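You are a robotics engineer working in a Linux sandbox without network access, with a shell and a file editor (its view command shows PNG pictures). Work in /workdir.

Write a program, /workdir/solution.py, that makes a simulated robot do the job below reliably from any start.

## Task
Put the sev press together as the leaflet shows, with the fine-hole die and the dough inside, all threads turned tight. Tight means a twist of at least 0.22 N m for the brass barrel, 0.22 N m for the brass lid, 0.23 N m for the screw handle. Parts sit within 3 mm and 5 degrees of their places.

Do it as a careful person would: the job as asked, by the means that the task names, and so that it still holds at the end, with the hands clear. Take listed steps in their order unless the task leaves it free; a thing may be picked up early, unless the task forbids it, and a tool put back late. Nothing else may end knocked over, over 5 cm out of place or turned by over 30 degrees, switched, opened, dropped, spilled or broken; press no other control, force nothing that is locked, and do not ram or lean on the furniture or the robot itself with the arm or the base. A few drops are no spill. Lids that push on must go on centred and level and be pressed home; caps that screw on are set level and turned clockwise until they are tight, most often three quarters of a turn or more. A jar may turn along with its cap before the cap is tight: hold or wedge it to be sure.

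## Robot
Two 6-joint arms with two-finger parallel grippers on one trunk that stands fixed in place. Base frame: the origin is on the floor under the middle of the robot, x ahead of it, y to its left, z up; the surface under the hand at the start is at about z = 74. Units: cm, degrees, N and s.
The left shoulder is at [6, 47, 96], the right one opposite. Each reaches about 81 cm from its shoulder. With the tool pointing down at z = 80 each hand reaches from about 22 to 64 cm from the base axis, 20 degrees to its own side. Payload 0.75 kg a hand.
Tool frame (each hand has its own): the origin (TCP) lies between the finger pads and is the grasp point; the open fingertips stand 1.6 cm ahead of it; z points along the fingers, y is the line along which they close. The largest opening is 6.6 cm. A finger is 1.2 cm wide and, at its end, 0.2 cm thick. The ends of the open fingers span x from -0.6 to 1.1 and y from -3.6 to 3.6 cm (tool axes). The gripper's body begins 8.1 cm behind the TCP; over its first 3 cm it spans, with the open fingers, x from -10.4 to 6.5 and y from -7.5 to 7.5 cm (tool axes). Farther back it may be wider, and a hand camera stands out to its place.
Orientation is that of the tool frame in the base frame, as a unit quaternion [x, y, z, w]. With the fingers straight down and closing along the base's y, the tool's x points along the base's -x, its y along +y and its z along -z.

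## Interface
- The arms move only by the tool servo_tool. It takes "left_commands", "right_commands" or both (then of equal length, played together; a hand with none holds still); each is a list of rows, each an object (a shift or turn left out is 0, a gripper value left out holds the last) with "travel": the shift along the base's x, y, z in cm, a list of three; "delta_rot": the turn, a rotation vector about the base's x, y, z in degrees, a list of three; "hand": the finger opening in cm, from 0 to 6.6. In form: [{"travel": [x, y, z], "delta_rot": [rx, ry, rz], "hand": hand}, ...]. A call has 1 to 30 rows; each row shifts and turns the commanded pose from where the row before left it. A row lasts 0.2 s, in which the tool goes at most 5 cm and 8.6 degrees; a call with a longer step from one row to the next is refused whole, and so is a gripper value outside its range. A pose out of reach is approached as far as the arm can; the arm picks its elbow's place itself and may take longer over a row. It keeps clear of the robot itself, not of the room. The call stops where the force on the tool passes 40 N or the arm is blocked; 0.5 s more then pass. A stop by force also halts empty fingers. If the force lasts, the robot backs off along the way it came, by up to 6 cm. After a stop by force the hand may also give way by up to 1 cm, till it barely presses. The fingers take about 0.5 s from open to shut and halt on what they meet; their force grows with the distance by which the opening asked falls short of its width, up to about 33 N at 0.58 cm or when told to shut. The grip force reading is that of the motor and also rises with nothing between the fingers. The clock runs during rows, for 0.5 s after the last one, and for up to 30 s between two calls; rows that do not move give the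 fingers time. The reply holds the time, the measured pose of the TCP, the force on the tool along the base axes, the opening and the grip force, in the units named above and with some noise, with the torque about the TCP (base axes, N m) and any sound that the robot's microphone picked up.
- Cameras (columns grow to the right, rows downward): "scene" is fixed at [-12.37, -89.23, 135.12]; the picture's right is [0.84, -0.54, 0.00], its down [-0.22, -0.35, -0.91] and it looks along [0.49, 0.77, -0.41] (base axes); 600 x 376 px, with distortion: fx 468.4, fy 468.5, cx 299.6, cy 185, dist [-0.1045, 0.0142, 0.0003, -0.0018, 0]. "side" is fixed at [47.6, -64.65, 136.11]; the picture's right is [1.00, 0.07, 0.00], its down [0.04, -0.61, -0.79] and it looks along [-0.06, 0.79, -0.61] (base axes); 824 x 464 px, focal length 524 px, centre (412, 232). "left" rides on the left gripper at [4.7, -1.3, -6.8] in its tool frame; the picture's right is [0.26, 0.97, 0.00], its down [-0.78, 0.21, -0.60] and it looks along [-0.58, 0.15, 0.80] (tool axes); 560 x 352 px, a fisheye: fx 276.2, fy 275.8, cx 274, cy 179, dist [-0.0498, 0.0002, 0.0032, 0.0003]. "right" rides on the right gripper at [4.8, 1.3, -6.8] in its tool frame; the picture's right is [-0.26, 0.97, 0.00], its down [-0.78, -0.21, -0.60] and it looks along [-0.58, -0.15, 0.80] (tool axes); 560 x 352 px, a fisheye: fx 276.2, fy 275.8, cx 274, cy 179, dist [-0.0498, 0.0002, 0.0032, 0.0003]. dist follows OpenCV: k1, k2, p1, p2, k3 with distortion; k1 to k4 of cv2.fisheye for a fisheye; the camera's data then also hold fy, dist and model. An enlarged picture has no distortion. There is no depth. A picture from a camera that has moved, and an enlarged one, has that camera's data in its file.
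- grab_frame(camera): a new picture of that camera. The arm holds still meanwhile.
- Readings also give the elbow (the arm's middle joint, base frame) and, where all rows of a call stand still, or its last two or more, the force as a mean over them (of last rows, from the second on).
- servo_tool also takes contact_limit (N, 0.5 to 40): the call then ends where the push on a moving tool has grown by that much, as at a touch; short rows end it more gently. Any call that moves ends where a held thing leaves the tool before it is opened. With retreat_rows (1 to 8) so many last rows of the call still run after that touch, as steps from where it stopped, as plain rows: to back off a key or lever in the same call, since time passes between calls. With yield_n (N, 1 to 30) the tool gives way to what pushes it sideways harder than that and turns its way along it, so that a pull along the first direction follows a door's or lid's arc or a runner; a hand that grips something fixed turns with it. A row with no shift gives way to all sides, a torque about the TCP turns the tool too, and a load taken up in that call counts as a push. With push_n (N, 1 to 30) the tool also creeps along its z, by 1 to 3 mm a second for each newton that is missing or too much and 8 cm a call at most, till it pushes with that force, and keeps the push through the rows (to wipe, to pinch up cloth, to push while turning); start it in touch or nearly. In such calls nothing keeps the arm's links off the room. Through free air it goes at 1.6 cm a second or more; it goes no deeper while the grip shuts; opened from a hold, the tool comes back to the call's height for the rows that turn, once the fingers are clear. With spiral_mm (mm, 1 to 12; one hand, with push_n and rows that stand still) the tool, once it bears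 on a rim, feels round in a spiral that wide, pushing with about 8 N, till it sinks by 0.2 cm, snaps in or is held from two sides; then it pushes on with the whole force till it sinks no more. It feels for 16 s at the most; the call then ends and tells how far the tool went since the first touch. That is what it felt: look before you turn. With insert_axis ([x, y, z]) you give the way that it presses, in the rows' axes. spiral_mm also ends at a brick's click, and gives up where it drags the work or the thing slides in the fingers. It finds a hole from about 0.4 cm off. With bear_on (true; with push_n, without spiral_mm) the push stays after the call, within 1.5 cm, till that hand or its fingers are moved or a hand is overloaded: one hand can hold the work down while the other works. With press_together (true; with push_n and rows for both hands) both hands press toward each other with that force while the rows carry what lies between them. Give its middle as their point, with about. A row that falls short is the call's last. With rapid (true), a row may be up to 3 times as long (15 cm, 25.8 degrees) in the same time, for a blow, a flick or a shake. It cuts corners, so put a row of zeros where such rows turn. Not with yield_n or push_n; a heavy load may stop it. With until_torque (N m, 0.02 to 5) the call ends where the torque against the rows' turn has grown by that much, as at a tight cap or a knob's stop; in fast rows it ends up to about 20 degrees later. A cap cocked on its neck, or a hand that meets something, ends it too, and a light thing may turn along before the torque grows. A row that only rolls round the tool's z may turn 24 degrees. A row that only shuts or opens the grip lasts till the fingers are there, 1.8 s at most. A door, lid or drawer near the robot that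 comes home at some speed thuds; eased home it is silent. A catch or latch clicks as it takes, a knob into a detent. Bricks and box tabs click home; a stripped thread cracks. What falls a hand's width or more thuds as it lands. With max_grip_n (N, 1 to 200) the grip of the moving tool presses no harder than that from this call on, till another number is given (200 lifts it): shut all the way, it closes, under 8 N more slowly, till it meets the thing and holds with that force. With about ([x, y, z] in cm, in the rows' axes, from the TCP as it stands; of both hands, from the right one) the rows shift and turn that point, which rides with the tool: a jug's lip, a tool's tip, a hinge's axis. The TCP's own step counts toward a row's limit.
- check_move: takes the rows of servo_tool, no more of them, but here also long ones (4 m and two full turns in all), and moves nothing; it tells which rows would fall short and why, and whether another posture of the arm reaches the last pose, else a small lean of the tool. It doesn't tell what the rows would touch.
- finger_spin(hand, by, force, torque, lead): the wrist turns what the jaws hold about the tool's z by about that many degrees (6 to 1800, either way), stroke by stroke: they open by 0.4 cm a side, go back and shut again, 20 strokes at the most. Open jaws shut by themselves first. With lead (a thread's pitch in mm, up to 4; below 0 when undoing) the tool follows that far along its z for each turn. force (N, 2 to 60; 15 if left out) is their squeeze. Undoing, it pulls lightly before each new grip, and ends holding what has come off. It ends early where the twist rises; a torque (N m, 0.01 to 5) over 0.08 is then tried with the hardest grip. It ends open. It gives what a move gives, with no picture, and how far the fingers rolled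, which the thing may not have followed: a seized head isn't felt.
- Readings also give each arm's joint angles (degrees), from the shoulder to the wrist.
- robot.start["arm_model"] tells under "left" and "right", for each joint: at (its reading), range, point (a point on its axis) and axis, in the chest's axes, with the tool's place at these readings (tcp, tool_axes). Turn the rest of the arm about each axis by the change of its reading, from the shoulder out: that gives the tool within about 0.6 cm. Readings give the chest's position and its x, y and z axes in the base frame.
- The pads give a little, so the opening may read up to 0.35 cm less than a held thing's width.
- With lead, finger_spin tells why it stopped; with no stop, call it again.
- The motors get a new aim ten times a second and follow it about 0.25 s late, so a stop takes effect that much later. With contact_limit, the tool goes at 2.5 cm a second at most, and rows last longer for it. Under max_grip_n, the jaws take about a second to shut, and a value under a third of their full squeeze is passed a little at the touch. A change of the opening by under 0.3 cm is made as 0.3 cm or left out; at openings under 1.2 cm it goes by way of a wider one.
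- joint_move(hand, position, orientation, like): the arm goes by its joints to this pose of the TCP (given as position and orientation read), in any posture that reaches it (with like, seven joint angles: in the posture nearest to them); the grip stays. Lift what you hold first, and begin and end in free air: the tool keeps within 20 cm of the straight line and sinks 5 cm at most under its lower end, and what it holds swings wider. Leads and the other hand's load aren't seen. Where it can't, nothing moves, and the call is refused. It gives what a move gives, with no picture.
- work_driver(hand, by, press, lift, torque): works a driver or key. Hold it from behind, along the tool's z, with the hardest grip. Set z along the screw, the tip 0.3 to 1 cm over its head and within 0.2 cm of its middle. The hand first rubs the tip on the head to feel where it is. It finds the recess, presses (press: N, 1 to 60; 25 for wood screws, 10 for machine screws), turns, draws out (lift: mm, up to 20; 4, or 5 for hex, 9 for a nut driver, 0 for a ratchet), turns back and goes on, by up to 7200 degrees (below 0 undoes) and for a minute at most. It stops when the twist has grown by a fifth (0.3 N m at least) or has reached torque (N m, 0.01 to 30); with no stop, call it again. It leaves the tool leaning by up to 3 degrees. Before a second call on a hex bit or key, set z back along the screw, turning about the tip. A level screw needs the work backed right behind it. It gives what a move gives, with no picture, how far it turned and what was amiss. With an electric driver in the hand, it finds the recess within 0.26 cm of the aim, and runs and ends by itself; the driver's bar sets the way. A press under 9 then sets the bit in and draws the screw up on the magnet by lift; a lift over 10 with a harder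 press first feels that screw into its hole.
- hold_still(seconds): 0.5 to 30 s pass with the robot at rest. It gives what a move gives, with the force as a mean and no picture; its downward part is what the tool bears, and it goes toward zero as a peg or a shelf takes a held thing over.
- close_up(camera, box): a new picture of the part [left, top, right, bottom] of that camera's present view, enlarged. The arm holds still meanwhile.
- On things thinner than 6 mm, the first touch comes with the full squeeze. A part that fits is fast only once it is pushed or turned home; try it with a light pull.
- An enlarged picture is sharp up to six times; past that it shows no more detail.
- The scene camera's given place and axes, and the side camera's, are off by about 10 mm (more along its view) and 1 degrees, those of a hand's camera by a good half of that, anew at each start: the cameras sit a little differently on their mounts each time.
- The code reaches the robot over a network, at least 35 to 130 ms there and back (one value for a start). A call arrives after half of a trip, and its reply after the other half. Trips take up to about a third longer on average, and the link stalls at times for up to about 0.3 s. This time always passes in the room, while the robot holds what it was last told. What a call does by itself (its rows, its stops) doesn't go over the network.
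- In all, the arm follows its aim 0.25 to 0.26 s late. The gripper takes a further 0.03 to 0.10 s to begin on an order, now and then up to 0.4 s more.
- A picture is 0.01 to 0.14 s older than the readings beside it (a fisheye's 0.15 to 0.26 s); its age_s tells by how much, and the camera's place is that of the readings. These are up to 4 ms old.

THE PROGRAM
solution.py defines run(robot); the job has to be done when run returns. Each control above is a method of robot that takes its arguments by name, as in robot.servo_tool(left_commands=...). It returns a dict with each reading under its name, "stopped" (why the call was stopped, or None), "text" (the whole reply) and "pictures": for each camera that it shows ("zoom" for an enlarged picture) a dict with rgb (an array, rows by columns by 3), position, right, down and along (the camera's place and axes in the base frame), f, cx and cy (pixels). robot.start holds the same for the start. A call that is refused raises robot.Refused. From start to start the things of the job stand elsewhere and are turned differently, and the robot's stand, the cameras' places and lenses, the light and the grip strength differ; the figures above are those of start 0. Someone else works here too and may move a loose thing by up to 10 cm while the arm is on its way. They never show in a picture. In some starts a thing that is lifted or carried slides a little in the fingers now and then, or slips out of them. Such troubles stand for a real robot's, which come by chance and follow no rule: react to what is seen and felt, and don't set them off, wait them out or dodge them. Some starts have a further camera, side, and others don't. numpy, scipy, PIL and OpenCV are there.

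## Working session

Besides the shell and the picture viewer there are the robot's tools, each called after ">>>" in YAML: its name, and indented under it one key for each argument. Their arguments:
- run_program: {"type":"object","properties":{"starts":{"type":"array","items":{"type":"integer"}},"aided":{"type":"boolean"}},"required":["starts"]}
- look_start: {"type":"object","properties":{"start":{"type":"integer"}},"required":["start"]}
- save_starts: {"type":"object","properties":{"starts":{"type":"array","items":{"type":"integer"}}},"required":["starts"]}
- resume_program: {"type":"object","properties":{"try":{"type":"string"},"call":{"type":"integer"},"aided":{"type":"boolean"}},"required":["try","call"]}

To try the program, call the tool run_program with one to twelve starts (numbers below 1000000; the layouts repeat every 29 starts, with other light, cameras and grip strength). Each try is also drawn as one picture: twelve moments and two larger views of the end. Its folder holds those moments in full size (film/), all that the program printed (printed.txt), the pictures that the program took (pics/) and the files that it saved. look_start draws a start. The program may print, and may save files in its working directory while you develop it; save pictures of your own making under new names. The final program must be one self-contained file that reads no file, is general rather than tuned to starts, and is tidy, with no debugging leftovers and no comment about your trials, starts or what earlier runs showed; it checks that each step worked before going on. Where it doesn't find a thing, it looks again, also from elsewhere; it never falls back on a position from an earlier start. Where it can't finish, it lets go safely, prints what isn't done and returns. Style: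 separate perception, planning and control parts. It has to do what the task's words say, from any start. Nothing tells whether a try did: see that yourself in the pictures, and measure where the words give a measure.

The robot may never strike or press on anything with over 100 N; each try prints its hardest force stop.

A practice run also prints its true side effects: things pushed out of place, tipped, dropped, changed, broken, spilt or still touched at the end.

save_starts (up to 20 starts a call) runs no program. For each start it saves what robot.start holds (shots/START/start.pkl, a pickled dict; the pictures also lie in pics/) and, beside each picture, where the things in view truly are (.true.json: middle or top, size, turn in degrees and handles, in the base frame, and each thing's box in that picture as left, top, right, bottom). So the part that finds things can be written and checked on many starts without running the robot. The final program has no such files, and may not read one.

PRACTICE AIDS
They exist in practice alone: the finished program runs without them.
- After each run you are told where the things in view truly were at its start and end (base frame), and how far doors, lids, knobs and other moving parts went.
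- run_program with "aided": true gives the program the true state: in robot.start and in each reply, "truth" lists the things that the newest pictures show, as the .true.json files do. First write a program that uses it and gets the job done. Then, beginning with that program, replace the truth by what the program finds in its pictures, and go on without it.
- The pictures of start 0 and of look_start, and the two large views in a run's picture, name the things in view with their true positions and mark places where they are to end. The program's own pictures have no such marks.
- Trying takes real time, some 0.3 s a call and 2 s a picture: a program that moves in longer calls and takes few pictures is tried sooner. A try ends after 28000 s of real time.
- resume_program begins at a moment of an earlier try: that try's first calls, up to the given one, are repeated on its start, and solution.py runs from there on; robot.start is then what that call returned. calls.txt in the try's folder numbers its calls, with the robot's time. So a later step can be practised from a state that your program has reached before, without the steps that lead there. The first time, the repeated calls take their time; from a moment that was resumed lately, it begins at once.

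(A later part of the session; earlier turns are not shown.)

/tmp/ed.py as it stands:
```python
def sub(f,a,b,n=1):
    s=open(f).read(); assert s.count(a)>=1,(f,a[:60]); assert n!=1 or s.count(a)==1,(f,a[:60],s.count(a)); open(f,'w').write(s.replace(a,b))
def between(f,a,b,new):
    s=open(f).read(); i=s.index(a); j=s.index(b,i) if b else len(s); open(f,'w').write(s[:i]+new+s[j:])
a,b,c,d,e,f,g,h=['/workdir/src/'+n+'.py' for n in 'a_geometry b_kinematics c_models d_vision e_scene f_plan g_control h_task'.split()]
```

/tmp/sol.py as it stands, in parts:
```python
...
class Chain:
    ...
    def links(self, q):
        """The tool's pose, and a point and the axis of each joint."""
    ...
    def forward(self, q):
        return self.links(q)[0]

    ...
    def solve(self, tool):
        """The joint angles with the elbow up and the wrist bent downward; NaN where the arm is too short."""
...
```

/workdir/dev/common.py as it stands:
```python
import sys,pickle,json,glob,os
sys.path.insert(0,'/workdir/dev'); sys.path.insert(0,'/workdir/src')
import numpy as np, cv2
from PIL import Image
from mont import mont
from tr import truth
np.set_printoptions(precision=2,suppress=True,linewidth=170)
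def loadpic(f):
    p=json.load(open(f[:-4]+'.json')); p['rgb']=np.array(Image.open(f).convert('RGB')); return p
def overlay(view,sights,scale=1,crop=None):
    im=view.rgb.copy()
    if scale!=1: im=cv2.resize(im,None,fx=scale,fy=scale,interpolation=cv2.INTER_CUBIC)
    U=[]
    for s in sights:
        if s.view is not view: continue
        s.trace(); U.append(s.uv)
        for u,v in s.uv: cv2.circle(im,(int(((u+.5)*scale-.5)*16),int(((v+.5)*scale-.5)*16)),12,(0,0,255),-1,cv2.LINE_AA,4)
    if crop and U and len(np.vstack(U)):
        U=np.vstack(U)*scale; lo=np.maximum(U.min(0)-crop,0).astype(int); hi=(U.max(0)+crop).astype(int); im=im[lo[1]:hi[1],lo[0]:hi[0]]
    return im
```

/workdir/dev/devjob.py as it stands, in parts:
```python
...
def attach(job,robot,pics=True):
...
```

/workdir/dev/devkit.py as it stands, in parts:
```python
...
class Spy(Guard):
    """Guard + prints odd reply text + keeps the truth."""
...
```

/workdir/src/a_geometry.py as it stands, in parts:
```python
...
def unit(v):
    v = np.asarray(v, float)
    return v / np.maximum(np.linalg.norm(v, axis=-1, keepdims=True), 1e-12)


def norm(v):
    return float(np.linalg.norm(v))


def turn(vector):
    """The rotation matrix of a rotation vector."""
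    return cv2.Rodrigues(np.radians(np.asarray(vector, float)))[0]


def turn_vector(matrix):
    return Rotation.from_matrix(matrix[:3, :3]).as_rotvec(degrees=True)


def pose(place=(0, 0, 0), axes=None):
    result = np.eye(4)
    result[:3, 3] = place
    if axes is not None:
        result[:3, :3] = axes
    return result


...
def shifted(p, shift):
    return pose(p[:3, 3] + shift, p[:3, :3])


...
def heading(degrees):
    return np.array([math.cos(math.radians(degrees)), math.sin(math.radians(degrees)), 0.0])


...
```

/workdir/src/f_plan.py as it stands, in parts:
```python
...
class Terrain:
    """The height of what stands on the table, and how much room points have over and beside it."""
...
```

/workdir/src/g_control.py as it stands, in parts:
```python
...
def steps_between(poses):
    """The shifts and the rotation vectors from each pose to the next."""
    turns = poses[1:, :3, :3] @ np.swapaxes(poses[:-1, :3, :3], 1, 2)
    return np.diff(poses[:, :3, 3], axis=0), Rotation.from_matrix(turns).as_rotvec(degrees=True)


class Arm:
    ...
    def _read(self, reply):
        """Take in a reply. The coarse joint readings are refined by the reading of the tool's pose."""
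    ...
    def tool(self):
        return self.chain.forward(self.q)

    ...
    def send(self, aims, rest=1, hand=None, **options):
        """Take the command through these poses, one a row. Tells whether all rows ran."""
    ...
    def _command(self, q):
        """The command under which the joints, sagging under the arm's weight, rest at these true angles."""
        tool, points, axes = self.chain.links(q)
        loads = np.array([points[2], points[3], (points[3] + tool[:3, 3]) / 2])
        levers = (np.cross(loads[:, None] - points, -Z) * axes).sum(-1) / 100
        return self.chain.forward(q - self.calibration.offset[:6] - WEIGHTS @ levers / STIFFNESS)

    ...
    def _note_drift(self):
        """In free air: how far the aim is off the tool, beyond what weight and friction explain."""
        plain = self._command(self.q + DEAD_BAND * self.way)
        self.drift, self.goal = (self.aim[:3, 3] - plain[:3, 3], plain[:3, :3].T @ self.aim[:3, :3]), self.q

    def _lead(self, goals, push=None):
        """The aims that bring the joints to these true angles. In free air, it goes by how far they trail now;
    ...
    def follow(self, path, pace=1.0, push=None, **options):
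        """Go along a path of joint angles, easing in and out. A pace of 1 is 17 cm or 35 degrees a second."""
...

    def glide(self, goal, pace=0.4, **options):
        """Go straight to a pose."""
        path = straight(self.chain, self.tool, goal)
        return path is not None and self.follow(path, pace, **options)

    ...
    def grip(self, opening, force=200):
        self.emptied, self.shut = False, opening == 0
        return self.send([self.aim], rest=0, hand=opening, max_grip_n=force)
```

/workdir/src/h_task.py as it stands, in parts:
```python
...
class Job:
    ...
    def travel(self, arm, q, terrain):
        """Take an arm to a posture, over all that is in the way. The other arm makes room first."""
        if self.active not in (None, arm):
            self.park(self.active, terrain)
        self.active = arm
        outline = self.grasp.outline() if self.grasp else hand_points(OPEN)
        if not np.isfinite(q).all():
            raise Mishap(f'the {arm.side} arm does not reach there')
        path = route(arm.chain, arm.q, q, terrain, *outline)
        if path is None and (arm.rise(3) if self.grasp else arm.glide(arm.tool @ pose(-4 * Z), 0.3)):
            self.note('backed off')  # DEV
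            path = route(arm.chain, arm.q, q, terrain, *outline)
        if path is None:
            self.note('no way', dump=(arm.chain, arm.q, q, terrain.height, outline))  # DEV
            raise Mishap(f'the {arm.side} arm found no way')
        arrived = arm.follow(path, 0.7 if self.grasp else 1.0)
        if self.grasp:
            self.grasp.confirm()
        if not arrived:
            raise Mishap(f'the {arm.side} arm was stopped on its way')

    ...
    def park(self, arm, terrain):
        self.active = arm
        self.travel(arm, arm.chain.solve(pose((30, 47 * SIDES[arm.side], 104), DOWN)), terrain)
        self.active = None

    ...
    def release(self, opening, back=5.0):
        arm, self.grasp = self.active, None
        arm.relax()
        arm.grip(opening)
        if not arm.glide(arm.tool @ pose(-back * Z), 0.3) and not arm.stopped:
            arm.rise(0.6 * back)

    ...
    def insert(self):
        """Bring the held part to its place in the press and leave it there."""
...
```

```bash
cd /workdir && cat src/f_plan.py
```

```text
from e_scene import *  # DEV

# ======================================================================================
# Planning: room for the hand, routes, places to look from and ways to hold a part.
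# ======================================================================================

OPEN = 6.6
DOWN = np.diag([-1.0, 1.0, -1.0])
FREE_SIGHT = unit([0.0, -0.25, 1.0])   # a ray of the hand camera that passes clear of the fingers


def _skin(low, high, step):
    """Points on the faces of a box."""
    axes = [np.linspace(a, b, int(abs(b - a) / step) + 2) for a, b in zip(low, high)]
    points = np.stack(np.meshgrid(*axes), -1).reshape(-1, 3)
    return points[((points == low) | (points == high)).any(1)]


HAND_BODY = np.vstack([_skin((-3.5, -7.5, -12), (3.2, 7.5, -8.1), 1.8), _skin((3.2, -2.8, -9), (6.5, 2.8, -6), 1.8),
                       _skin((-11.5, -2.8, -16), (-3.5, 2.8, -8.6), 2.2), _skin((-3, -3, -23), (3, 3, -12), 3.0)])


def hand_points(opening, shut_to=None):
    """Points on the hand, and the room that each should have. With shut_to, the fingers' whole sweep."""
    fingers = []
    for z in (1.6, 1.1, 0.5, -0.2, -1.0, -2.0, -3.5, -5.0, -6.5):
        left, right, thick = finger_section(z)
        inner = (opening if shut_to is None else shut_to) / 2
        for y in np.linspace(inner, opening / 2 + thick, 2 if shut_to is None else 3):
            fingers += [(x, side * y, z) for x in np.linspace(left, right, 3 if z > 0 else 5) for side in (-1, 1)]
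    points = np.vstack([fingers, HAND_BODY])
    return points, np.interp(points[:, 2], (-8, -2, 1.6), (1.0, 0.45, 0.2))


class Terrain:
    """The height of what stands on the table, and how much room points have over and beside it."""

    CELL, CORNER, CELLS = 0.25, np.array([0.0, -85.0]), (400, 680)
    ROOMS = (0.0, 0.25, 0.5, 1.0, 2.0, 3.0)

    def __init__(self, things):
        self.height = np.full(self.CELLS, TABLE, np.float32)
        for shape, place in [(PLATFORM, STANDING), *things]:
            corners = carry(place, shape.corners)
            low, high = self._cells(corners.min(0) - 0.3), self._cells(corners.max(0) + 0.3)
            span = np.s_[low[0]:high[0] + 1, low[1]:high[1] + 1]
            ground = np.mgrid[span].transpose(1, 2, 0) * self.CELL + self.CORNER
            self.height[span] = np.fmax(self.height[span], np.fmax.reduce(shape.heights(place, ground)))
        discs = [cv2.getStructuringElement(cv2.MORPH_ELLIPSE, (2 * round(room / self.CELL) + 1,) * 2) for room in self.ROOMS]
        self.grown = np.stack([cv2.dilate(self.height, disc) for disc in discs], -1)

    def _cells(self, points):
        return np.clip(np.round((points[..., :2] - self.CORNER) / self.CELL), 0, np.array(self.CELLS) - 1).astype(int)

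    def under(self, points):
        cells = self._cells(np.asarray(points))
        return self.height[cells[..., 0], cells[..., 1]]

    def room(self, points):
        cells = self._cells(points)
        return np.minimum(points[..., 2:].astype(np.float32) - self.grown[cells[..., 0], cells[..., 1]], self.ROOMS).max(-1)

    def spare(self, chain, q, points, needs):
        """The least room, beyond what it needs, of any point of the hand or the forearm in each posture."""
        tool, joints, _ = chain.links(q)
        world = points @ np.swapaxes(tool[..., :3, :3], -1, -2) + tool[..., None, :3, 3]
        forearm = joints[..., 2:3, :] + np.linspace(0, 1, 8)[:, None] * (joints[..., 3:4, :] - joints[..., 2:3, :])
        return np.minimum((self.room(world) - needs).min(-1), self.room(forearm - 3 * Z).min(-1) - 1)


def straight(chain, start, goal):
    """The joint angles along a straight move between two poses, or None if it leaves the arm's range."""
    shift, spin = goal[:3, 3] - start[:3, 3], turn_vector(goal @ inverse(start))
    shares = np.linspace(0, 1, int(max(norm(shift) / 0.7, norm(spin) / 3)) + 2)[1:]
    path = chain.solve(np.array([pose(start[:3, 3] + s * shift, turn(s * spin) @ start[:3, :3]) for s in shares]))
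    sound = chain.margin(path).min() > -6 and (len(path) < 2 or np.abs(np.diff(path, axis=0)).max() < 60)
    return path if sound else None


def route(chain, start, goal, terrain, points, needs):
    """A path of joint angles that keeps well clear of the terrain, as low as it can; else the one with the most room;
    None if none is clear."""
    def raised(q, by):
        tool = chain.forward(q)
        wrist = chain.links(q - by * np.eye(6)[1])[1][3]
        lifted = chain.solve(pose(wrist + chain.hand * tool[:3, 2], tool[:3, :3]))
        return lifted if chain.margin(lifted) > -4 and np.abs(lifted - q).max() < 70 else q - by * np.eye(6)[1]

    ends = terrain.spare(chain, np.array([start, goal]), points, needs)
    best, least = None, np.inf
    for first, last in sorted(itertools.product((0, 4, 8, 14, 22, 32), repeat=2), key=sum):
        marks = [start, raised(start, first), raised(goal, last), goal]
        path = np.vstack([np.linspace(a, b, int(np.abs(b - a).max() / 1.5) + 2)[1:] for a, b in zip(marks, marks[1:])])
        spare = terrain.spare(chain, path, points, needs)
        away = np.array([np.abs(path - end).max(1) for end in (start, goal)])
        wanted, needed = (np.minimum((away * gain + ends[:, None] - 0.3).min(0), most) for gain, most in ((0.12, 1.2), (0.02, 0.3)))
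        lack = np.maximum(wanted - spare, 0).sum()
        if lack == 0:
            return path
        if lack < least - 0.3 and (spare >= needed).all():
            best, least = path, lack
    return best


def viewpoints(calibration, target, distance, terrain, points, needs):
    """Postures in which the hand camera sees the target from above, with the camera's poses."""
    chain = calibration.chain
    back = inverse(calibration.mount)
    tools = []
    for lean, around in [(0, 0)] + [(lean, a) for lean in (15, 30, 45, 58) for a in range(0, 360, 30)]:
        ray = turn(lean * heading(around)) @ -Z
        axes = turn(swing(FREE_SIGHT, ray))
        tools += [pose(target - distance * ray, turn(roll * ray) @ axes) @ back for roll in range(0, 360, 30)]
    q = chain.solve(np.array(tools))
    q = q[chain.margin(q) > 8]
    q = q[terrain.spare(chain, q, points, needs) > 1.5]
    return q, chain.forward(q) @ calibration.mount


class Hold:
    """A way to hold a part: the tool's pose in the part's frame. The pads meet at `point`, `bite` behind their
    tips and `aside` off their middle; they close along the y of `axes`, and the tool leans by `tilt` about that
    line, camera up. dislike counts against it for putting the part into the press."""

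    def __init__(self, point, width, tilt, bite, axes=np.eye(3), aside=0.0, dislike=0.0):
        self.pinch = np.array([0.25 + aside, 0, 1.6 - bite])
        self.tool = pose(point, axes @ turn(tilt * Y) @ DOWN) @ pose(-self.pinch)
        self.width, self.tilt, self.opening = width, tilt, min(OPEN, width + 2.2)
        self.dislike = dislike + (abs(tilt) / 45) ** 1.5 * (1 if tilt > 0 else 2.5 if tilt > -50 else 8)


def _shallow(floor, width, tilt, yaw=0, dislike=0.0):
    """A hold on a low rim, near the fingers' lowest corner, which comes down to the height `floor`."""
    aside = -0.3 * float(np.clip(tilt / 24, -1, 1))
    height = floor + 0.35 * math.cos(math.radians(tilt)) + (0.65 - abs(aside)) * abs(math.sin(math.radians(tilt)))
    return Hold(height * Z, width, tilt, 0.35, turn(yaw * Z), aside, dislike)


def _handle_holds():
    """Holds on the lying handle, leaning along the rod that they pinch: on its screw, or on an arm of its bar."""
    holds = []
    for lean, sense in itertools.product((-36, -24, -12, 0, 12, 24, 36), (1, -1)):
        aside, bite = -0.3 * float(np.clip(lean / 24, -1, 1)), 0.5 - abs(lean) / 240
        holds.append(Hold((4.0 - abs(lean) / 60) * Z, 0.9, 90 * sense + lean, bite, turn(90 * Z), aside))
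        across_bar = turn(-90 * X) @ turn((90 - 90 * sense) * Z)
        holds += [Hold((x, 0, BAR_Z), 1.3, lean, bite + 0.15, across_bar, aside, np.inf) for x in (-3.2, 3.2)]
    return holds


def _spins(step, flip_at=None):
    spins = [upright((0, 0, 0), spin) for spin in range(0, 360, step)]
    return np.array(spins + [pose(2 * flip_at * Z, turn(180 * X)) @ spin for spin in spins if flip_at])


class Thread:
    """A part's thread: its turns and pitch, the torques to tighten it with, how many turns more are tried if it
    doesn't bind, and the holds by which it is turned."""

    def __init__(self, turns, pitch, torques, spare, height, width, bite):
        self.turns, self.pitch, self.torques, self.spare = turns, pitch, torques, spare
        self.holds = [Hold(height * Z, width, tilt, bite) for tilt in range(0, -80, -12)]

    def torque(self, hold):
        """A leaning hand is asked for less: the friction of more joints adds to it, and the stand must not turn along."""
        return float(np.interp(abs(hold.tilt), (0, 24), self.torques))


class Part:
    """How a part is handled. seat: the height over the stand's foot at which it comes to rest. Over that: release,
    where the fingers may leave it; entry, where it meets the press; over, where it may move freely sideways.
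    spins: turns that leave it the same. firm: whether it can be rubbed along a rim without swinging in the grip.
    pinned: whether it goes on the stand's pins. leeway: how much too high it may seem and yet be left there."""

    def __init__(self, seat, release, entry, over, holds, spins=_spins(15), force=200, thread=None, firm=True, pinned=False,
                 leeway=0.35):
        self.seat, self.release, self.entry, self.over = seat, release, entry, over
        self.holds, self.spins, self.force, self.thread = holds, spins, force, thread
        self.firm, self.pinned, self.leeway = firm, pinned, leeway

    def height(self, turns):
        """Its height in the press after so many turns down its thread."""
        return self.seat - min(turns, self.thread.turns) * self.thread.pitch


LEANS = (-30, -15, 0, 12, 24, 36, 48)
STEEP = (-90, -75, -60, -45, 60, 75, 90, 105)
PARTS = {
    'dish': Part(1.2, 0.0, 0.4, 7.2, [Hold((0, 5.62, 2.0), 0.2, tilt, 0.55, turn(-14 * X) @ turn(flip * Z))
                                      for tilt in (-24, -12, 0, 12, 24) for flip in (0, 180)], leeway=0.55),
    'yoke': Part(4.42, 0.0, 1.95, 3.75, [_shallow(1.35, 5.44, tilt, yaw, abs(yaw - 90) / 75) for tilt in LEANS
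                                         for yaw in range(0, 180, 15)], _spins(180), pinned=True),
    'die': Part(6.3, 0.2, 0.55, 2.35, [_shallow(0.5, 4.96, tilt) for tilt in LEANS], leeway=0.2),
    'barrel': Part(6.1, 0.0, 0.75, 3.4, [Hold(5.4 * Z, 5.48, tilt, 0.9) for tilt in LEANS + STEEP],
                   thread=Thread(3, 0.15, (0.32, 0.32), 1.0, 7.0, 5.48, 0.9)),
    'dough': Part(6.5, 5.2, 7.75, 9.55, [Hold(height * Z, 4.2, tilt, 0.7, dislike=dislike) for tilt in LEANS + STEEP
                                         for height, dislike in ((4.3, 0), (3.5, 0.6))], _spins(15, 2.8), force=4),
    'piston': Part(12.1, 0.9, 2.15, 3.95, [Hold(2.6 * Z, 1.38, tilt, 0.6) for tilt in (*LEANS, 60)]),
    'lid': Part(13.68, 0.0, 0.6, 3.6, [Hold(3.0 * Z, 2.94, tilt, 0.8) for tilt in (*LEANS, 60)],
                thread=Thread(3, 0.15, (0.25, 0.25), 0.6, 2.9, 2.94, 0.8)),
    'handle': Part(16.45, 0.0, 0.75, 2.55, _handle_holds(), _spins(180),
                   thread=Thread(4, 0.2, (0.43, 0.33), 2.5, BAR_Z, 2.4, 0.7), firm=False),
}


def strain(chain, tools, hold, terrain, back=5.0, lift=4.0):
    """How awkward each of these tool poses is to come to, to work at and to leave; inf where it can't be done."""
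    shape, tools = tools.shape[:-2], tools.reshape(-1, 4, 4)
    result = np.full(len(tools), np.inf)
    poses = np.stack([tools, tools, tools])
    poses[1, :, :3, 3] -= back * tools[:, :3, 2]
    poses[2, :, 2, 3] += lift
    q = chain.solve(poses)
    margin = chain.margin(q).min(0)
    able = np.flatnonzero((margin > 0) & (tools[:, 2, 2] < 0.1) & (np.abs(q - q[0]).max((0, 2)) < 45))
    points, needs = hand_points(hold.opening, hold.width)
    for batch in np.array_split(able, len(able) // 400 + 1):
        spare = terrain.spare(chain, q[:2, batch], points, needs).min(0)
        cost = np.exp(-margin[batch] / 8) * 2 + np.exp(-np.maximum(spare, 0) / 0.25) + np.abs(q[0, batch, 3]) / 120
        result[batch] = np.where(spare >= 0, cost, np.inf)
    return result.reshape(shape)


def best_holds(chains, part, places, terrain, lift=4.0):
    """Each row of places holds poses of a part that are as good as each other. For each arm, row and hold:
    the least strain, and the tool's pose for it."""
    tools = places[:, :, None] @ np.array([hold.tool for hold in part.holds])
    cost = np.array([strain(chain, tools, part.holds[0], terrain, lift=lift) for chain in chains.values()])
    rows, holds = np.ogrid[:len(places), :len(part.holds)]
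    return cost.min(2), tools[rows, cost.argmin(2), holds]


def seats(part):
    """The poses, in the stand's frame, in which a part may come to rest in the press."""
    return pose(part.seat * Z) @ (_spins(15) if part.thread else part.spins)


def free_spots(scene, name, terrain, rests=None):
    """Poses in which the part can be left on level ground among the boards: in its own rests, or in these."""
    kind, centre = KINDS[name], scene.place('stand')[:3, 3]
    spots = []
    for rest, period in rests or kind.rests:
        for yaw in range(0, max(period, 1), 45):
            place, points = upright((0, 0, 0), yaw) @ rest, []
            outline = carry(place, kind.shape.skin)[:, :2]
            outline = np.vstack([outline / 2, outline + 1.5 * unit(outline)])
            for point in centre[:2] + list(itertools.product(np.arange(-14, 11, 3), np.arange(-45, 46, 3))):
                ground = terrain.under(outline + point)
                apart = all(norm(point - other) > 5 for other in points)
                if np.ptp(ground) < 0.3 and ground.max() < TABLE + 1.3 and apart and scene.on_table(outline + point):
                    points.append(point)
                    spots.append(shifted(place, (*point, np.median(ground))))
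    return np.array(spots).reshape(-1, 4, 4)


class Move:
    """One trip of a part in one hand: to the press, or to a spot from which it can be taken in a better way."""

    def __init__(self, name, side, hold, tool, spot=None):
        self.name, self.side, self.hold, self.tool, self.spot = name, side, hold, tool, spot


HOP = 3.0      # the strain that putting a part down and taking it again is worth
BESIDE = 13.0  # within this distance, one part may be in the way of taking another
# Room that the fingers may lack at a part: they then grip it higher by half of that, and come closer to the ground.
GIVES = np.array([[0.0], [0.25], [0.5]])


def plan_picks(chains, scene, name, without=()):
    """For each arm and hold: the least strain of taking a loose part, and the tool's pose for it."""
    places = np.array([shifted(scene.place(name), give * Z) @ PARTS[name].spins for give in GIVES[:, 0]])
    cost, tools = best_holds(chains, PARTS[name], places, Terrain(scene.shapes([name, *without])))
    cost += 16 * GIVES
    tools[..., 2, 3] -= GIVES / 2
    arms, holds = np.ogrid[:cost.shape[0], :cost.shape[2]]
    return cost.min(1), tools[arms, cost.argmin(1), holds]


def foreseen(scene, name):
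    """The scene as it will be when it is this part's turn."""
    later = Scene()
    later.seated = {earlier: seats(PARTS[earlier])[0] for earlier in list(PARTS)[:list(PARTS).index(name)]}
    later.things = {other: estimate for other, estimate in scene.things.items() if other not in later.seated}
    return later


def hemmed_in(chains, scene, name):
    """Whether a loose part will be much harder to take once the press has grown beside it."""
    now, later = (plan_picks(chains, when, name)[0].min() for when in (scene, foreseen(scene, name)))
    return later > now + HOP


def plan_move(chains, scene, name, shunned=(), early=False, away_from=None):
    """The next move on a part's easiest way to the press, or None. Holds that are shunned cost more.
    Early, before its turn, the part can only go to another spot, and not to one beside the point away_from."""
    part, sides, stand = PARTS[name], list(chains), scene.place('stand')
    terrain, later = Terrain(scene.shapes([name])), Terrain(foreseen(scene, name).shapes([name]))
    picks, tools = plan_picks(chains, scene, name)
    picks += [[1.5 * shunned.count((side, hold)) for hold in part.holds] for side in sides]
    places = shifted(stand, (part.release + 0.15) * Z) @ seats(part)
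    finals = best_holds(chains, part, places[None], later, part.over - part.release)[0][:, 0] + [hold.dislike for hold in part.holds]
    total, spots = (picks + (np.inf if early else finals))[:, None], []
    if total.min() > finals.min() + HOP + 2:
        spots = free_spots(scene, name, terrain)
    if len(spots) and away_from is not None:
        spots = spots[[norm(carry(spot, KINDS[name].middle) - away_from) > BESIDE + 2 for spot in spots]]
    if len(spots):
        there, back = (best_holds(chains, part, spots[:, None] @ part.spins, when)[0] for when in (terrain, later))
        onward = (back + finals[:, None]).min((0, 2))
        onward = np.minimum(onward, (back + (back + onward[:, None]).min(1, keepdims=True)).min((0, 2)) + HOP)
        way = sum(np.linalg.norm((spots - end)[:, :2, 3], axis=1) for end in (scene.place(name), stand))
        total = np.concatenate([total, picks[:, None] + there + (onward + way / 60)[:, None] + HOP], 1)
    if np.isinf(total.min()):
        return None
    side, spot, hold = np.unravel_index(total.argmin(), total.shape)
    move = Move(name, sides[side], part.holds[hold], tools[side, hold], spots[spot - 1] if spot else None)
    move.cost = total.min()  # DEV
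    return move


def plan_clearing(chains, scene, name, shunned):
    """Where other loose parts leave no way to take a part: the move that takes away the most hindering one, or None."""
    def pick(*without):
        return plan_picks(chains, scene, name, without)[0].min()

    middles = {other: carry(scene.place(other), KINDS[other].middle) for other in PARTS if other in scene.things}
    gaps = {other: norm(middle - middles[name]) for other, middle in middles.items() if other != name}
    beside = [other for other, gap in gaps.items() if gap < BESIDE]
    if np.isfinite(pick()) or np.isinf(pick(*beside)):
        return None
    for other in sorted(beside, key=lambda other: (pick(other), gaps[other])):
        move = plan_move(chains, scene, other, shunned[other], True, middles[name])
        if move:
            return move
    return None


ARC_STEP = 10
BACK_OFF = 3.5   # how far the hand draws back between two strokes


def plan_stroke(chains, scene, name, last_side, slipping):
    """The move that grips a screwed part so that it can be turned farthest clockwise, and that arc; or None.
    Where the pads are slipping on the handle's hub, the stroke has to bring them up against its bar."""
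    holds, terrain = PARTS[name].thread.holds, Terrain(scene.shapes([name]))
    tools = (scene.place(name) @ _spins(ARC_STEP))[:, None] @ np.array([hold.tool for hold in holds])
    lead = -wrap(np.arange(0, 360, ARC_STEP), 180)[:, None] * (name == 'handle')
    tilts = np.abs([hold.tilt for hold in holds])
    allowed = np.abs(lead - 5) <= np.interp(tilts, (24, 72), (25, 5))
    best, top = None, -np.inf
    for side, chain in chains.items():
        cost, q = strain(chain, tools, holds[0], terrain, BACK_OFF, 0.5), chain.solve(tools)
        passable = np.isfinite(cost + np.roll(cost, 1, 0)) & (np.abs(q - np.roll(q, 1, 0)).max(-1) < 3 * ARC_STEP)
        going = np.cumprod([np.roll(passable, step, 0) for step in range(30)], axis=0)
        gains = going * [np.roll(1 - 0.3 * np.minimum(cost, 3), step, 0) for step in range(30)]
        arcs = ARC_STEP * going.sum(0)
        worth = gains.sum(0) / 4 - tilts / 50 - np.abs(lead) / 40 - np.minimum(cost, 3) / 2 - 1.5 * (side != last_side)
        worth -= slipping * np.maximum(60 - arcs - lead, 0)
        worth[~allowed | (arcs < 2 * ARC_STEP)] = -np.inf
        yaw, hold = np.unravel_index(worth.argmax(), worth.shape)
        if worth[yaw, hold] > top:
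            top, best = worth[yaw, hold], (Move(name, side, holds[hold], tools[yaw, hold]), arcs[yaw, hold])
            best[0].lead = lead[yaw, 0]  # DEV
    return best
```

```bash
cd /workdir && cat dev/stub.sh; echo ----; cat solution.py | head -60; echo ----; grep -n "follow(" src/*.py; cat dev/ed.py; ls dev; ls
```

```text
#!/bin/sh
# stub.sh ["args"]
printf 'import sys\nsys.path.insert(0,"/workdir/dev")\nfrom devjob import *\ndef run(robot): full(robot%s)\n' "$1" > /workdir/solution.py
----
import sys
sys.path.insert(0,"/workdir/dev")
from devjob import *
def run(robot):
    robot=Spy(robot); job=load(robot,'047_start143','handle'); a=job.arms['right']
    def show(tag,r): print(tag,r['right_joint angles'],r['right_position'],r['time'],r.get('stopped'),[l for l in r['text'].split('\n') if l and not l.startswith(('time','left_','right_','chest'))])
    print(a.reading)
    q=a.chain.solve(a.chain.forward(a.reading)); q=q+np.array([0,-8,12,0,-4,0]); goal=a.chain.forward(q); print(q,goal[:3,3])
    r=robot.joint_move(hand='right',position=goal[:3,3].tolist(),orientation=Rotation.from_matrix(goal[:3,:3]).as_quat().tolist(),like=np.insert(q,2,0).tolist()); show('jm',r)
    r=robot.servo_tool(right_commands=[{}]*2); show('still',r)
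    for i in range(3):
        r=robot.servo_tool(right_commands=[{'travel':[0,0,1]}]*3+[{}]); show('up',r)
        r=robot.servo_tool(right_commands=[{'travel':[1,1,0]}]*2+[{}]); show('out',r)
        r=robot.servo_tool(right_commands=[{'travel':[-1,-1,-1]}]*3+[{}]); show('in',r)
----
src/g_control.py:117:    def follow(self, path, pace=1.0, push=None, **options):
src/g_control.py:136:        return path is not None and self.follow(path, pace, **options)
src/g_control.py:141:        return self.follow([self.q - height * np.eye(6)[1]] if path is None else path, 0.3)
src/h_task.py:108:        arrived = arm.follow(path, 0.7 if self.grasp else 1.0)
def sub(f,a,b,n=1):
    s=open(f).read(); assert s.count(a)>=1,(f,a[:60]); assert n!=1 or s.count(a)==1,(f,a[:60],s.count(a)); open(f,'w').write(s.replace(a,b))
def between(f,a,b,new):
    s=open(f).read(); i=s.index(a); j=s.index(b,i) if b else len(s); open(f,'w').write(s[:i]+new+s[j:])
a,b,c,d,e,f,g,h=['/workdir/src/'+n+'.py' for n in 'a_geometry b_kinematics c_models d_vision e_scene f_plan g_control h_task'.split()]
__pycache__
arc1.py
basic.py
build.py
cal1.py
cal_22.pkl
cal_4.pkl
cal_6.pkl
calfit.py
col.py
common.py
det1.py
det2.py
devjob.py
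devkit.py
dims.py
ed.py
endtruth.py
errfit.py
errs.py
fing.py
fnd.py
geo_view.py
geofit.py
geofit2.py
gv.py
hf.py
hf2.py
hf3.py
hl.py
hov.py
leaf.py
mc.py
mont.py
mp.py
offv.py
old_kin.py
ortho.py
plan1.py
plan2.py
reach.py
sagfit.py
seq.py
sl.py
solution_044.py
stub.sh
sv.py
sw.py
t1.py
t2.py
t3.py
tr.py
tw.py
watchdog.py
dev
hov_0.pkl
hov_1.pkl
m.jpg
m2.jpg
pics
runs
shots
solution.py
src
start0
```

```bash
cd /workdir && cat dev/devjob.py; cat dev/devkit.py | head -80; ls runs | tail -30
```

```text
"""dev harness round the Job: truth notes, checkpoints"""
from devkit import *
from h_task import *
from common import overlay
from PIL import Image
import glob,os
N={'stand':'press stand','die board':'die board','barrel board':'barrel board','dish':'catch dish','yoke':'brass yoke','die':'fine-hole die','barrel':'brass barrel','dough':'dough roll','piston':'brass piston','lid':'brass lid','handle':'screw handle','star die':'star die'}
def fmt(v): return f'{v:.2f}' if isinstance(v,(float,np.floating)) else str(v)
def attach(job,robot,pics=True):
    for a in job.arms.values(): a.robot=robot
    def rel(name):
        t,S=robot.T.get(N[name]),robot.T.get('press stand')
        if not t or not S: return None
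        return np.array(t['centre'])-[*S['centre'][:2],74],t
    def note(tag,name=None,grasp=None,view=None,**k):
        views=k.pop('views',None)
        if 'dump' in k: pickle.dump(k.pop('dump'),open(f'dump{robot._n:04d}.pkl','wb'))
        if views:
            pickle.dump(([(v.calibration is job.arms['left'].calibration,v.reading,v.rgb,v.focal,v.middle,v.dist) for v in views],{h:a.calibration for h,a in job.arms.items()},job.scene,dict(robot.T)),open(f'views{robot._n:04d}.pkl','wb'))
        sc=job.scene; o=f'{robot._n} {tag} '+' '.join(f'{a}={fmt(b)}' for a,b in k.items())
        if tag in('twist','gripped','stroke') and getattr(job,'watch',False):
            robot.grab_frame(camera='scene'); S=robot.T['press stand']; o+=f" STAND {S['centre'][0]} {S['centre'][1]} {S['yaw']} {S['tilt']}"
            if job.active is not None:
                a=job.active; o+=f" q={a.q} aimoff={a.aim[:3,3]-a.chain.forward(a.reading)[:3,3]} tcp={a.tool[:3,3]} drift={a.drift[0]}"
        name=name or (grasp.name if grasp else None)
        if name:
            p=grasp.pose if grasp else sc.place(name); r=rel(name); H=np.ptp(KINDS[name].shape.corners[:,2])
            mine=carry(p,H/2*Z)-sc.place('stand')[:3,3]; o+=f' {name} at {mine} tilt {angle(p[:3,2],Z):.1f}'
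            if r and view is not None:
                o+=f" | err {mine-r[0]} truetilt {r[1]['tilt']}"
                if name in('yoke','handle'): o+=f" yawerr {wrap(bearing(p[:3,0])-bearing(sc.place('stand')[:3,0])-r[1]['yaw']+robot.T['press stand']['yaw'],180):.1f}"
            if grasp and tag=='held':
                d=grasp.place@grasp.hold.tool; o+=f' inhand {carry(d,grasp.hold.pinch)-grasp.hold.pinch} {turn_vector(d)}'
            if view is not None and pics and tag not in('held','screwed','inspect'):
                S=[Sight(view,KINDS[name].shape,Estimate(p))]
                if tag!='check' and 'stand' in sc.things: S.append(Sight(view,sc.press(),Estimate(sc.place('stand')),[(KINDS[name].shape,Estimate(p))]))
                Image.fromarray(overlay(view,S,2)).save(f'ov{robot._n:04d}_{tag}_{name}.jpg',quality=90)
        print(o,file=robot.log,flush=True)
    job.note=note; job.rel=rel
    import g_control
    if not hasattr(g_control.Arm,'_look'): g_control.Arm._look=g_control.Arm.look
    def look(arm):
        v=arm._look(); G=job.grasp
        with open('looks.pkl','ab') as F: pickle.dump(dict(call=robot._n,side=arm.side,reading=arm.reading,opening=arm.opening,scene=job.scene,grasp=G and (G.name,G.place,G.hold),T=robot.T,off=arm.calibration.offset),F)
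        return v
    g_control.Arm.look=look
def save(job,robot,tag):
    keep=(job.note,job.rel); job.note=job.rel=None
    for a in job.arms.values(): a.robot=None
    pickle.dump((job,robot._n,robot.T),open(f'ck_{tag}.pkl','wb')); print('CK',tag,'call',robot._n,'t',robot.now,file=robot.log,flush=True)
    for a in job.arms.values(): a.robot=robot
    job.note,job.rel=keep
def load(robot,run,tag):
    job,n,T=pickle.load(open(f'/workdir/runs/{run}/ck_{tag}.pkl','rb')); robot._n=n; T.update(robot.T); robot.T.update(T); attach(job,robot)
    for a in job.arms.values():
        a._note_drift(); a.short=False; a.shut=getattr(a,'shut',False)
    return job
def true_rel(job,robot,arm,name):
    arm.look(); r=job.rel(name); print('   TRUE',name,r[0],'tilt',r[1]['tilt'],'yaw',r[1]['yaw'],'z',r[1]['foot_top_z'],'stand',robot.T['press stand']['centre'],robot.T['press stand']['yaw'],flush=True)

def found_report(job,robot):
    sc=job.scene; out=[]
    for n in (*PARTS,'star die','die board','barrel board','leaflet'):
        if n not in sc.things: out.append(f'{n}:MISSING'); continue
        if n not in PARTS or N[n] not in robot.T: continue
        p=sc.place(n); r,t=job.rel(n); e=carry(p,np.ptp(KINDS[n].shape.corners[:,2])/2*Z)-sc.place('stand')[:3,3]-r
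        out.append(f"{n[:3]}:{sc.scores[n]:.2f}/{norm(e):.1f}/{angle(p[:3,2],Z)-t['tilt']:.0f}")
    print('FOUND',*out,file=robot.log,flush=True)
def full(robot,resume=None,total=11000,upto=None,watch=False):
    """the whole job with checkpoints and a short summary"""
    import builtins,traceback,h_task
    robot=Spy(robot,total=total,calls=5000)
    def pr(*a,**k): builtins.print(robot._n,*a,flush=True); builtins.print(robot._n,'PRINT',*a,file=robot.log,flush=True)
    h_task.print=pr
    job=load(robot,*resume) if resume else Job(robot); attach(job,robot)
    job.watch=watch
    cls=type(job); inst,surv=cls.install,cls.survey
    def install(self,name):
        if name in self.done: return
        save(self,robot,name)
        if name==upto: raise GiveUp('upto')
        inst(self,name)
    def survey(self):
        if 'stand' not in self.scene.things: surv(self); found_report(self,robot)
    cls.install,cls.survey=install,survey
    if resume:
        cls.make_room=lambda *a: None; job.tried={n:job.__dict__.get('tried',{}).get(n,[]) for n in PARTS}
        sr=cls.search; cls.search=lambda self,name: None if name in self.done else sr(self,name)
    try: job.run()
    except Exception: traceback.print_exc(file=sys.stdout)
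import sys,pickle,time
sys.path.insert(0,'/workdir/src'); sys.path.insert(0,'/workdir/dev')
from watchdog import Guard
import numpy as np
np.set_printoptions(precision=2,suppress=True,linewidth=170)
class Spy(Guard):
    """Guard + prints odd reply text + keeps the truth."""
    def __init__(s,robot,**k):
        Guard.__init__(s,robot,**k); s.T={}; s._note(robot.start); s.now=0; s.log=open('log.txt','w')
    def _note(s,r):
        for t in r.get('truth',[]) or []: s.T[t['name']]=t
        s.now=r.get('time',getattr(s,'__dict__').get('now',0))
    def __getattr__(s,k):
        f=Guard.__getattr__(s,k)
        if k in('start','Refused'): return f
        def g(**a):
            r=f(**a); s._note(r)
            if k not in('grab_frame','close_up'):
                ls=[l for l in r['text'].split('\n') if l and not l.startswith(('time','left_','right_','chest')) and 'joints allow' not in l]
                if ls: print('   TEXT',s._n,ls,file=s.log,flush=True)
            return r
        return g
042_start78
042_start79
042_start80
042_start81
042_start82
042_start86
043_start80
044_start113
044_start117
044_start129
044_start133
044_start135
044_start137
045_start122
045_start124
045_start132
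045_start139
045_start140
045_start143
045_start145
045_start147
045_start148
045_start149
045_start150
045_start152
046_start117
046_start143
046_start149
047_start143
048_start143
```

```bash
cd /workdir && cp -r src /tmp/src_before_guard && cd dev && python - <<'E'
from ed import *
between(g,"    def follow(self, path","    def glide(",'''    def follow(self, path, pace=1.0, **options):
        """Go along a path of joint angles, easing in and out. A pace of 1 is 17 cm or 35 degrees a second."""
        path = np.vstack([self.q, path])
        shift, spin = steps_between(self.chain.forward(path))
        spans = np.maximum(np.linalg.norm(shift, axis=1) / 3.4, np.linalg.norm(spin, axis=1) / 7.0) / pace
        times = np.r_[0, np.cumsum(spans + 1e-6)]
        pieces = int(times[-1] / 23) + 1
        for piece in range(pieces):
            count = int(times[-1] / pieces) + 2
            speed = np.minimum(1, np.minimum(np.arange(count) + 1, count - np.arange(count)) / 2)
            at = (piece + np.cumsum(speed) / speed.sum()) * times[-1] / pieces
            goals = np.stack([np.interp(at, times, joint) for joint in path.T], 1)
            if not self.send(self._lead(goals), **options):
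                return False
            self.bend_elbow()
        return True

    def bend_elbow(self):
        """From full stretch the elbow may fold the wrong way, and the hand then can't come back.
        Where it is about straight, bend it the right way by a joint move; the hand stays about where it is."""
        chain = self.chain
        if self.reading[2] > chain.straight + 5:
            return
        q = chain.solve(shifted(self.tool, 0.5 * unit(chain.shoulder - chain.links(self.q)[1][3])))
        aim, before = self._command(q), self.q
        try:
            self._read(self.robot.joint_move(hand=self.side, position=aim[:3, 3].tolist(), like=np.insert(q, 2, 0).tolist(),
                                             orientation=Rotation.from_matrix(aim[:3, :3]).as_quat().tolist()))
        except self.robot.Refused:
            return
        self.aim, self.way = aim, np.sign(self.q - before)
        self._note_drift()

''')
sub(h,'''        arm.grip(opening)
        if not arm.glide(arm.tool @ pose(-back * Z), 0.3)''','''        arm.grip(opening)
        arm.bend_elbow()
        if not arm.glide(arm.tool @ pose(-back * Z), 0.3)''')
sub(h,'''        self.active = arm
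        outline = self.grasp''','''        self.active = arm
        arm.bend_elbow()
        outline = self.grasp''')
E
cd .. && cat > solution.py <<'E'
import sys
sys.path.insert(0,"/workdir/dev")
from devjob import *
def run(robot):
    robot=Spy(robot); job=Job(robot); attach(job,robot)
    def show(tag,a): print(tag,a.reading,a.chain.forward(a.reading)[:3,3],'drift',a.drift[0],turn_vector(pose((0,0,0),a.drift[1])),'t',robot.now,a.stopped,a.short)
    for side,sg in (('right',-1),('left',1)):
        a=job.arms[side]; ch=a.chain
        T=Terrain([])
        for tilt,z in ((0,100),(-36,98)):
            # a pose near full stretch
            for r in np.arange(75,30,-0.05):
                goal=pose(np.r_[ch.shoulder[:2]+r*heading(-sg*25)[:2],z],turn(-sg*25*Z)@turn(tilt*Y)@DOWN); q=ch.solve(goal)
                if np.isfinite(q).all() and q[2]>ch.straight+20: break
            job.travel(a,q,T); show('near',a)
            qf=q.copy(); qf[2]=ch.straight-7; qf[1]+=13.5; qf[4]+=13.5; g=a._command(qf)
            try:
                r=robot.joint_move(hand=side,position=g[:3,3].tolist(),orientation=Rotation.from_matrix(g[:3,:3]).as_quat().tolist(),like=np.insert(qf,2,0).tolist())
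                a._read(r); a.aim=g; a.way=np.zeros(6); a._note_drift(); show('flipped',a)
            except robot.Refused as e: print('refused',e)
            a.grip(4.5); show('grip',a)
            a.bend_elbow(); show('bent',a)
            goal=shifted(a.tool,3*unit((ch.shoulder-a.tool[:3,3])*[1,1,0])); a.glide(goal,0.3); show('in',a); print('   miss',(a.tool-goal)[:3,3])
        job.park(a,T)
E
grep -n "def shifted\|def heading\|def unit" -A3 src/a_geometry.py
```

```text
18:def unit(v):
19-    v = np.asarray(v, float)
20-    return v / np.maximum(np.linalg.norm(v, axis=-1, keepdims=True), 1e-12)
21-
--
57:def shifted(p, shift):
58-    return pose(p[:3, 3] + shift, p[:3, :3])
59-
60-
--
83:def heading(degrees):
84-    return np.array([math.cos(math.radians(degrees)), math.sin(math.radians(degrees)), 0.0])
85-
86-
```

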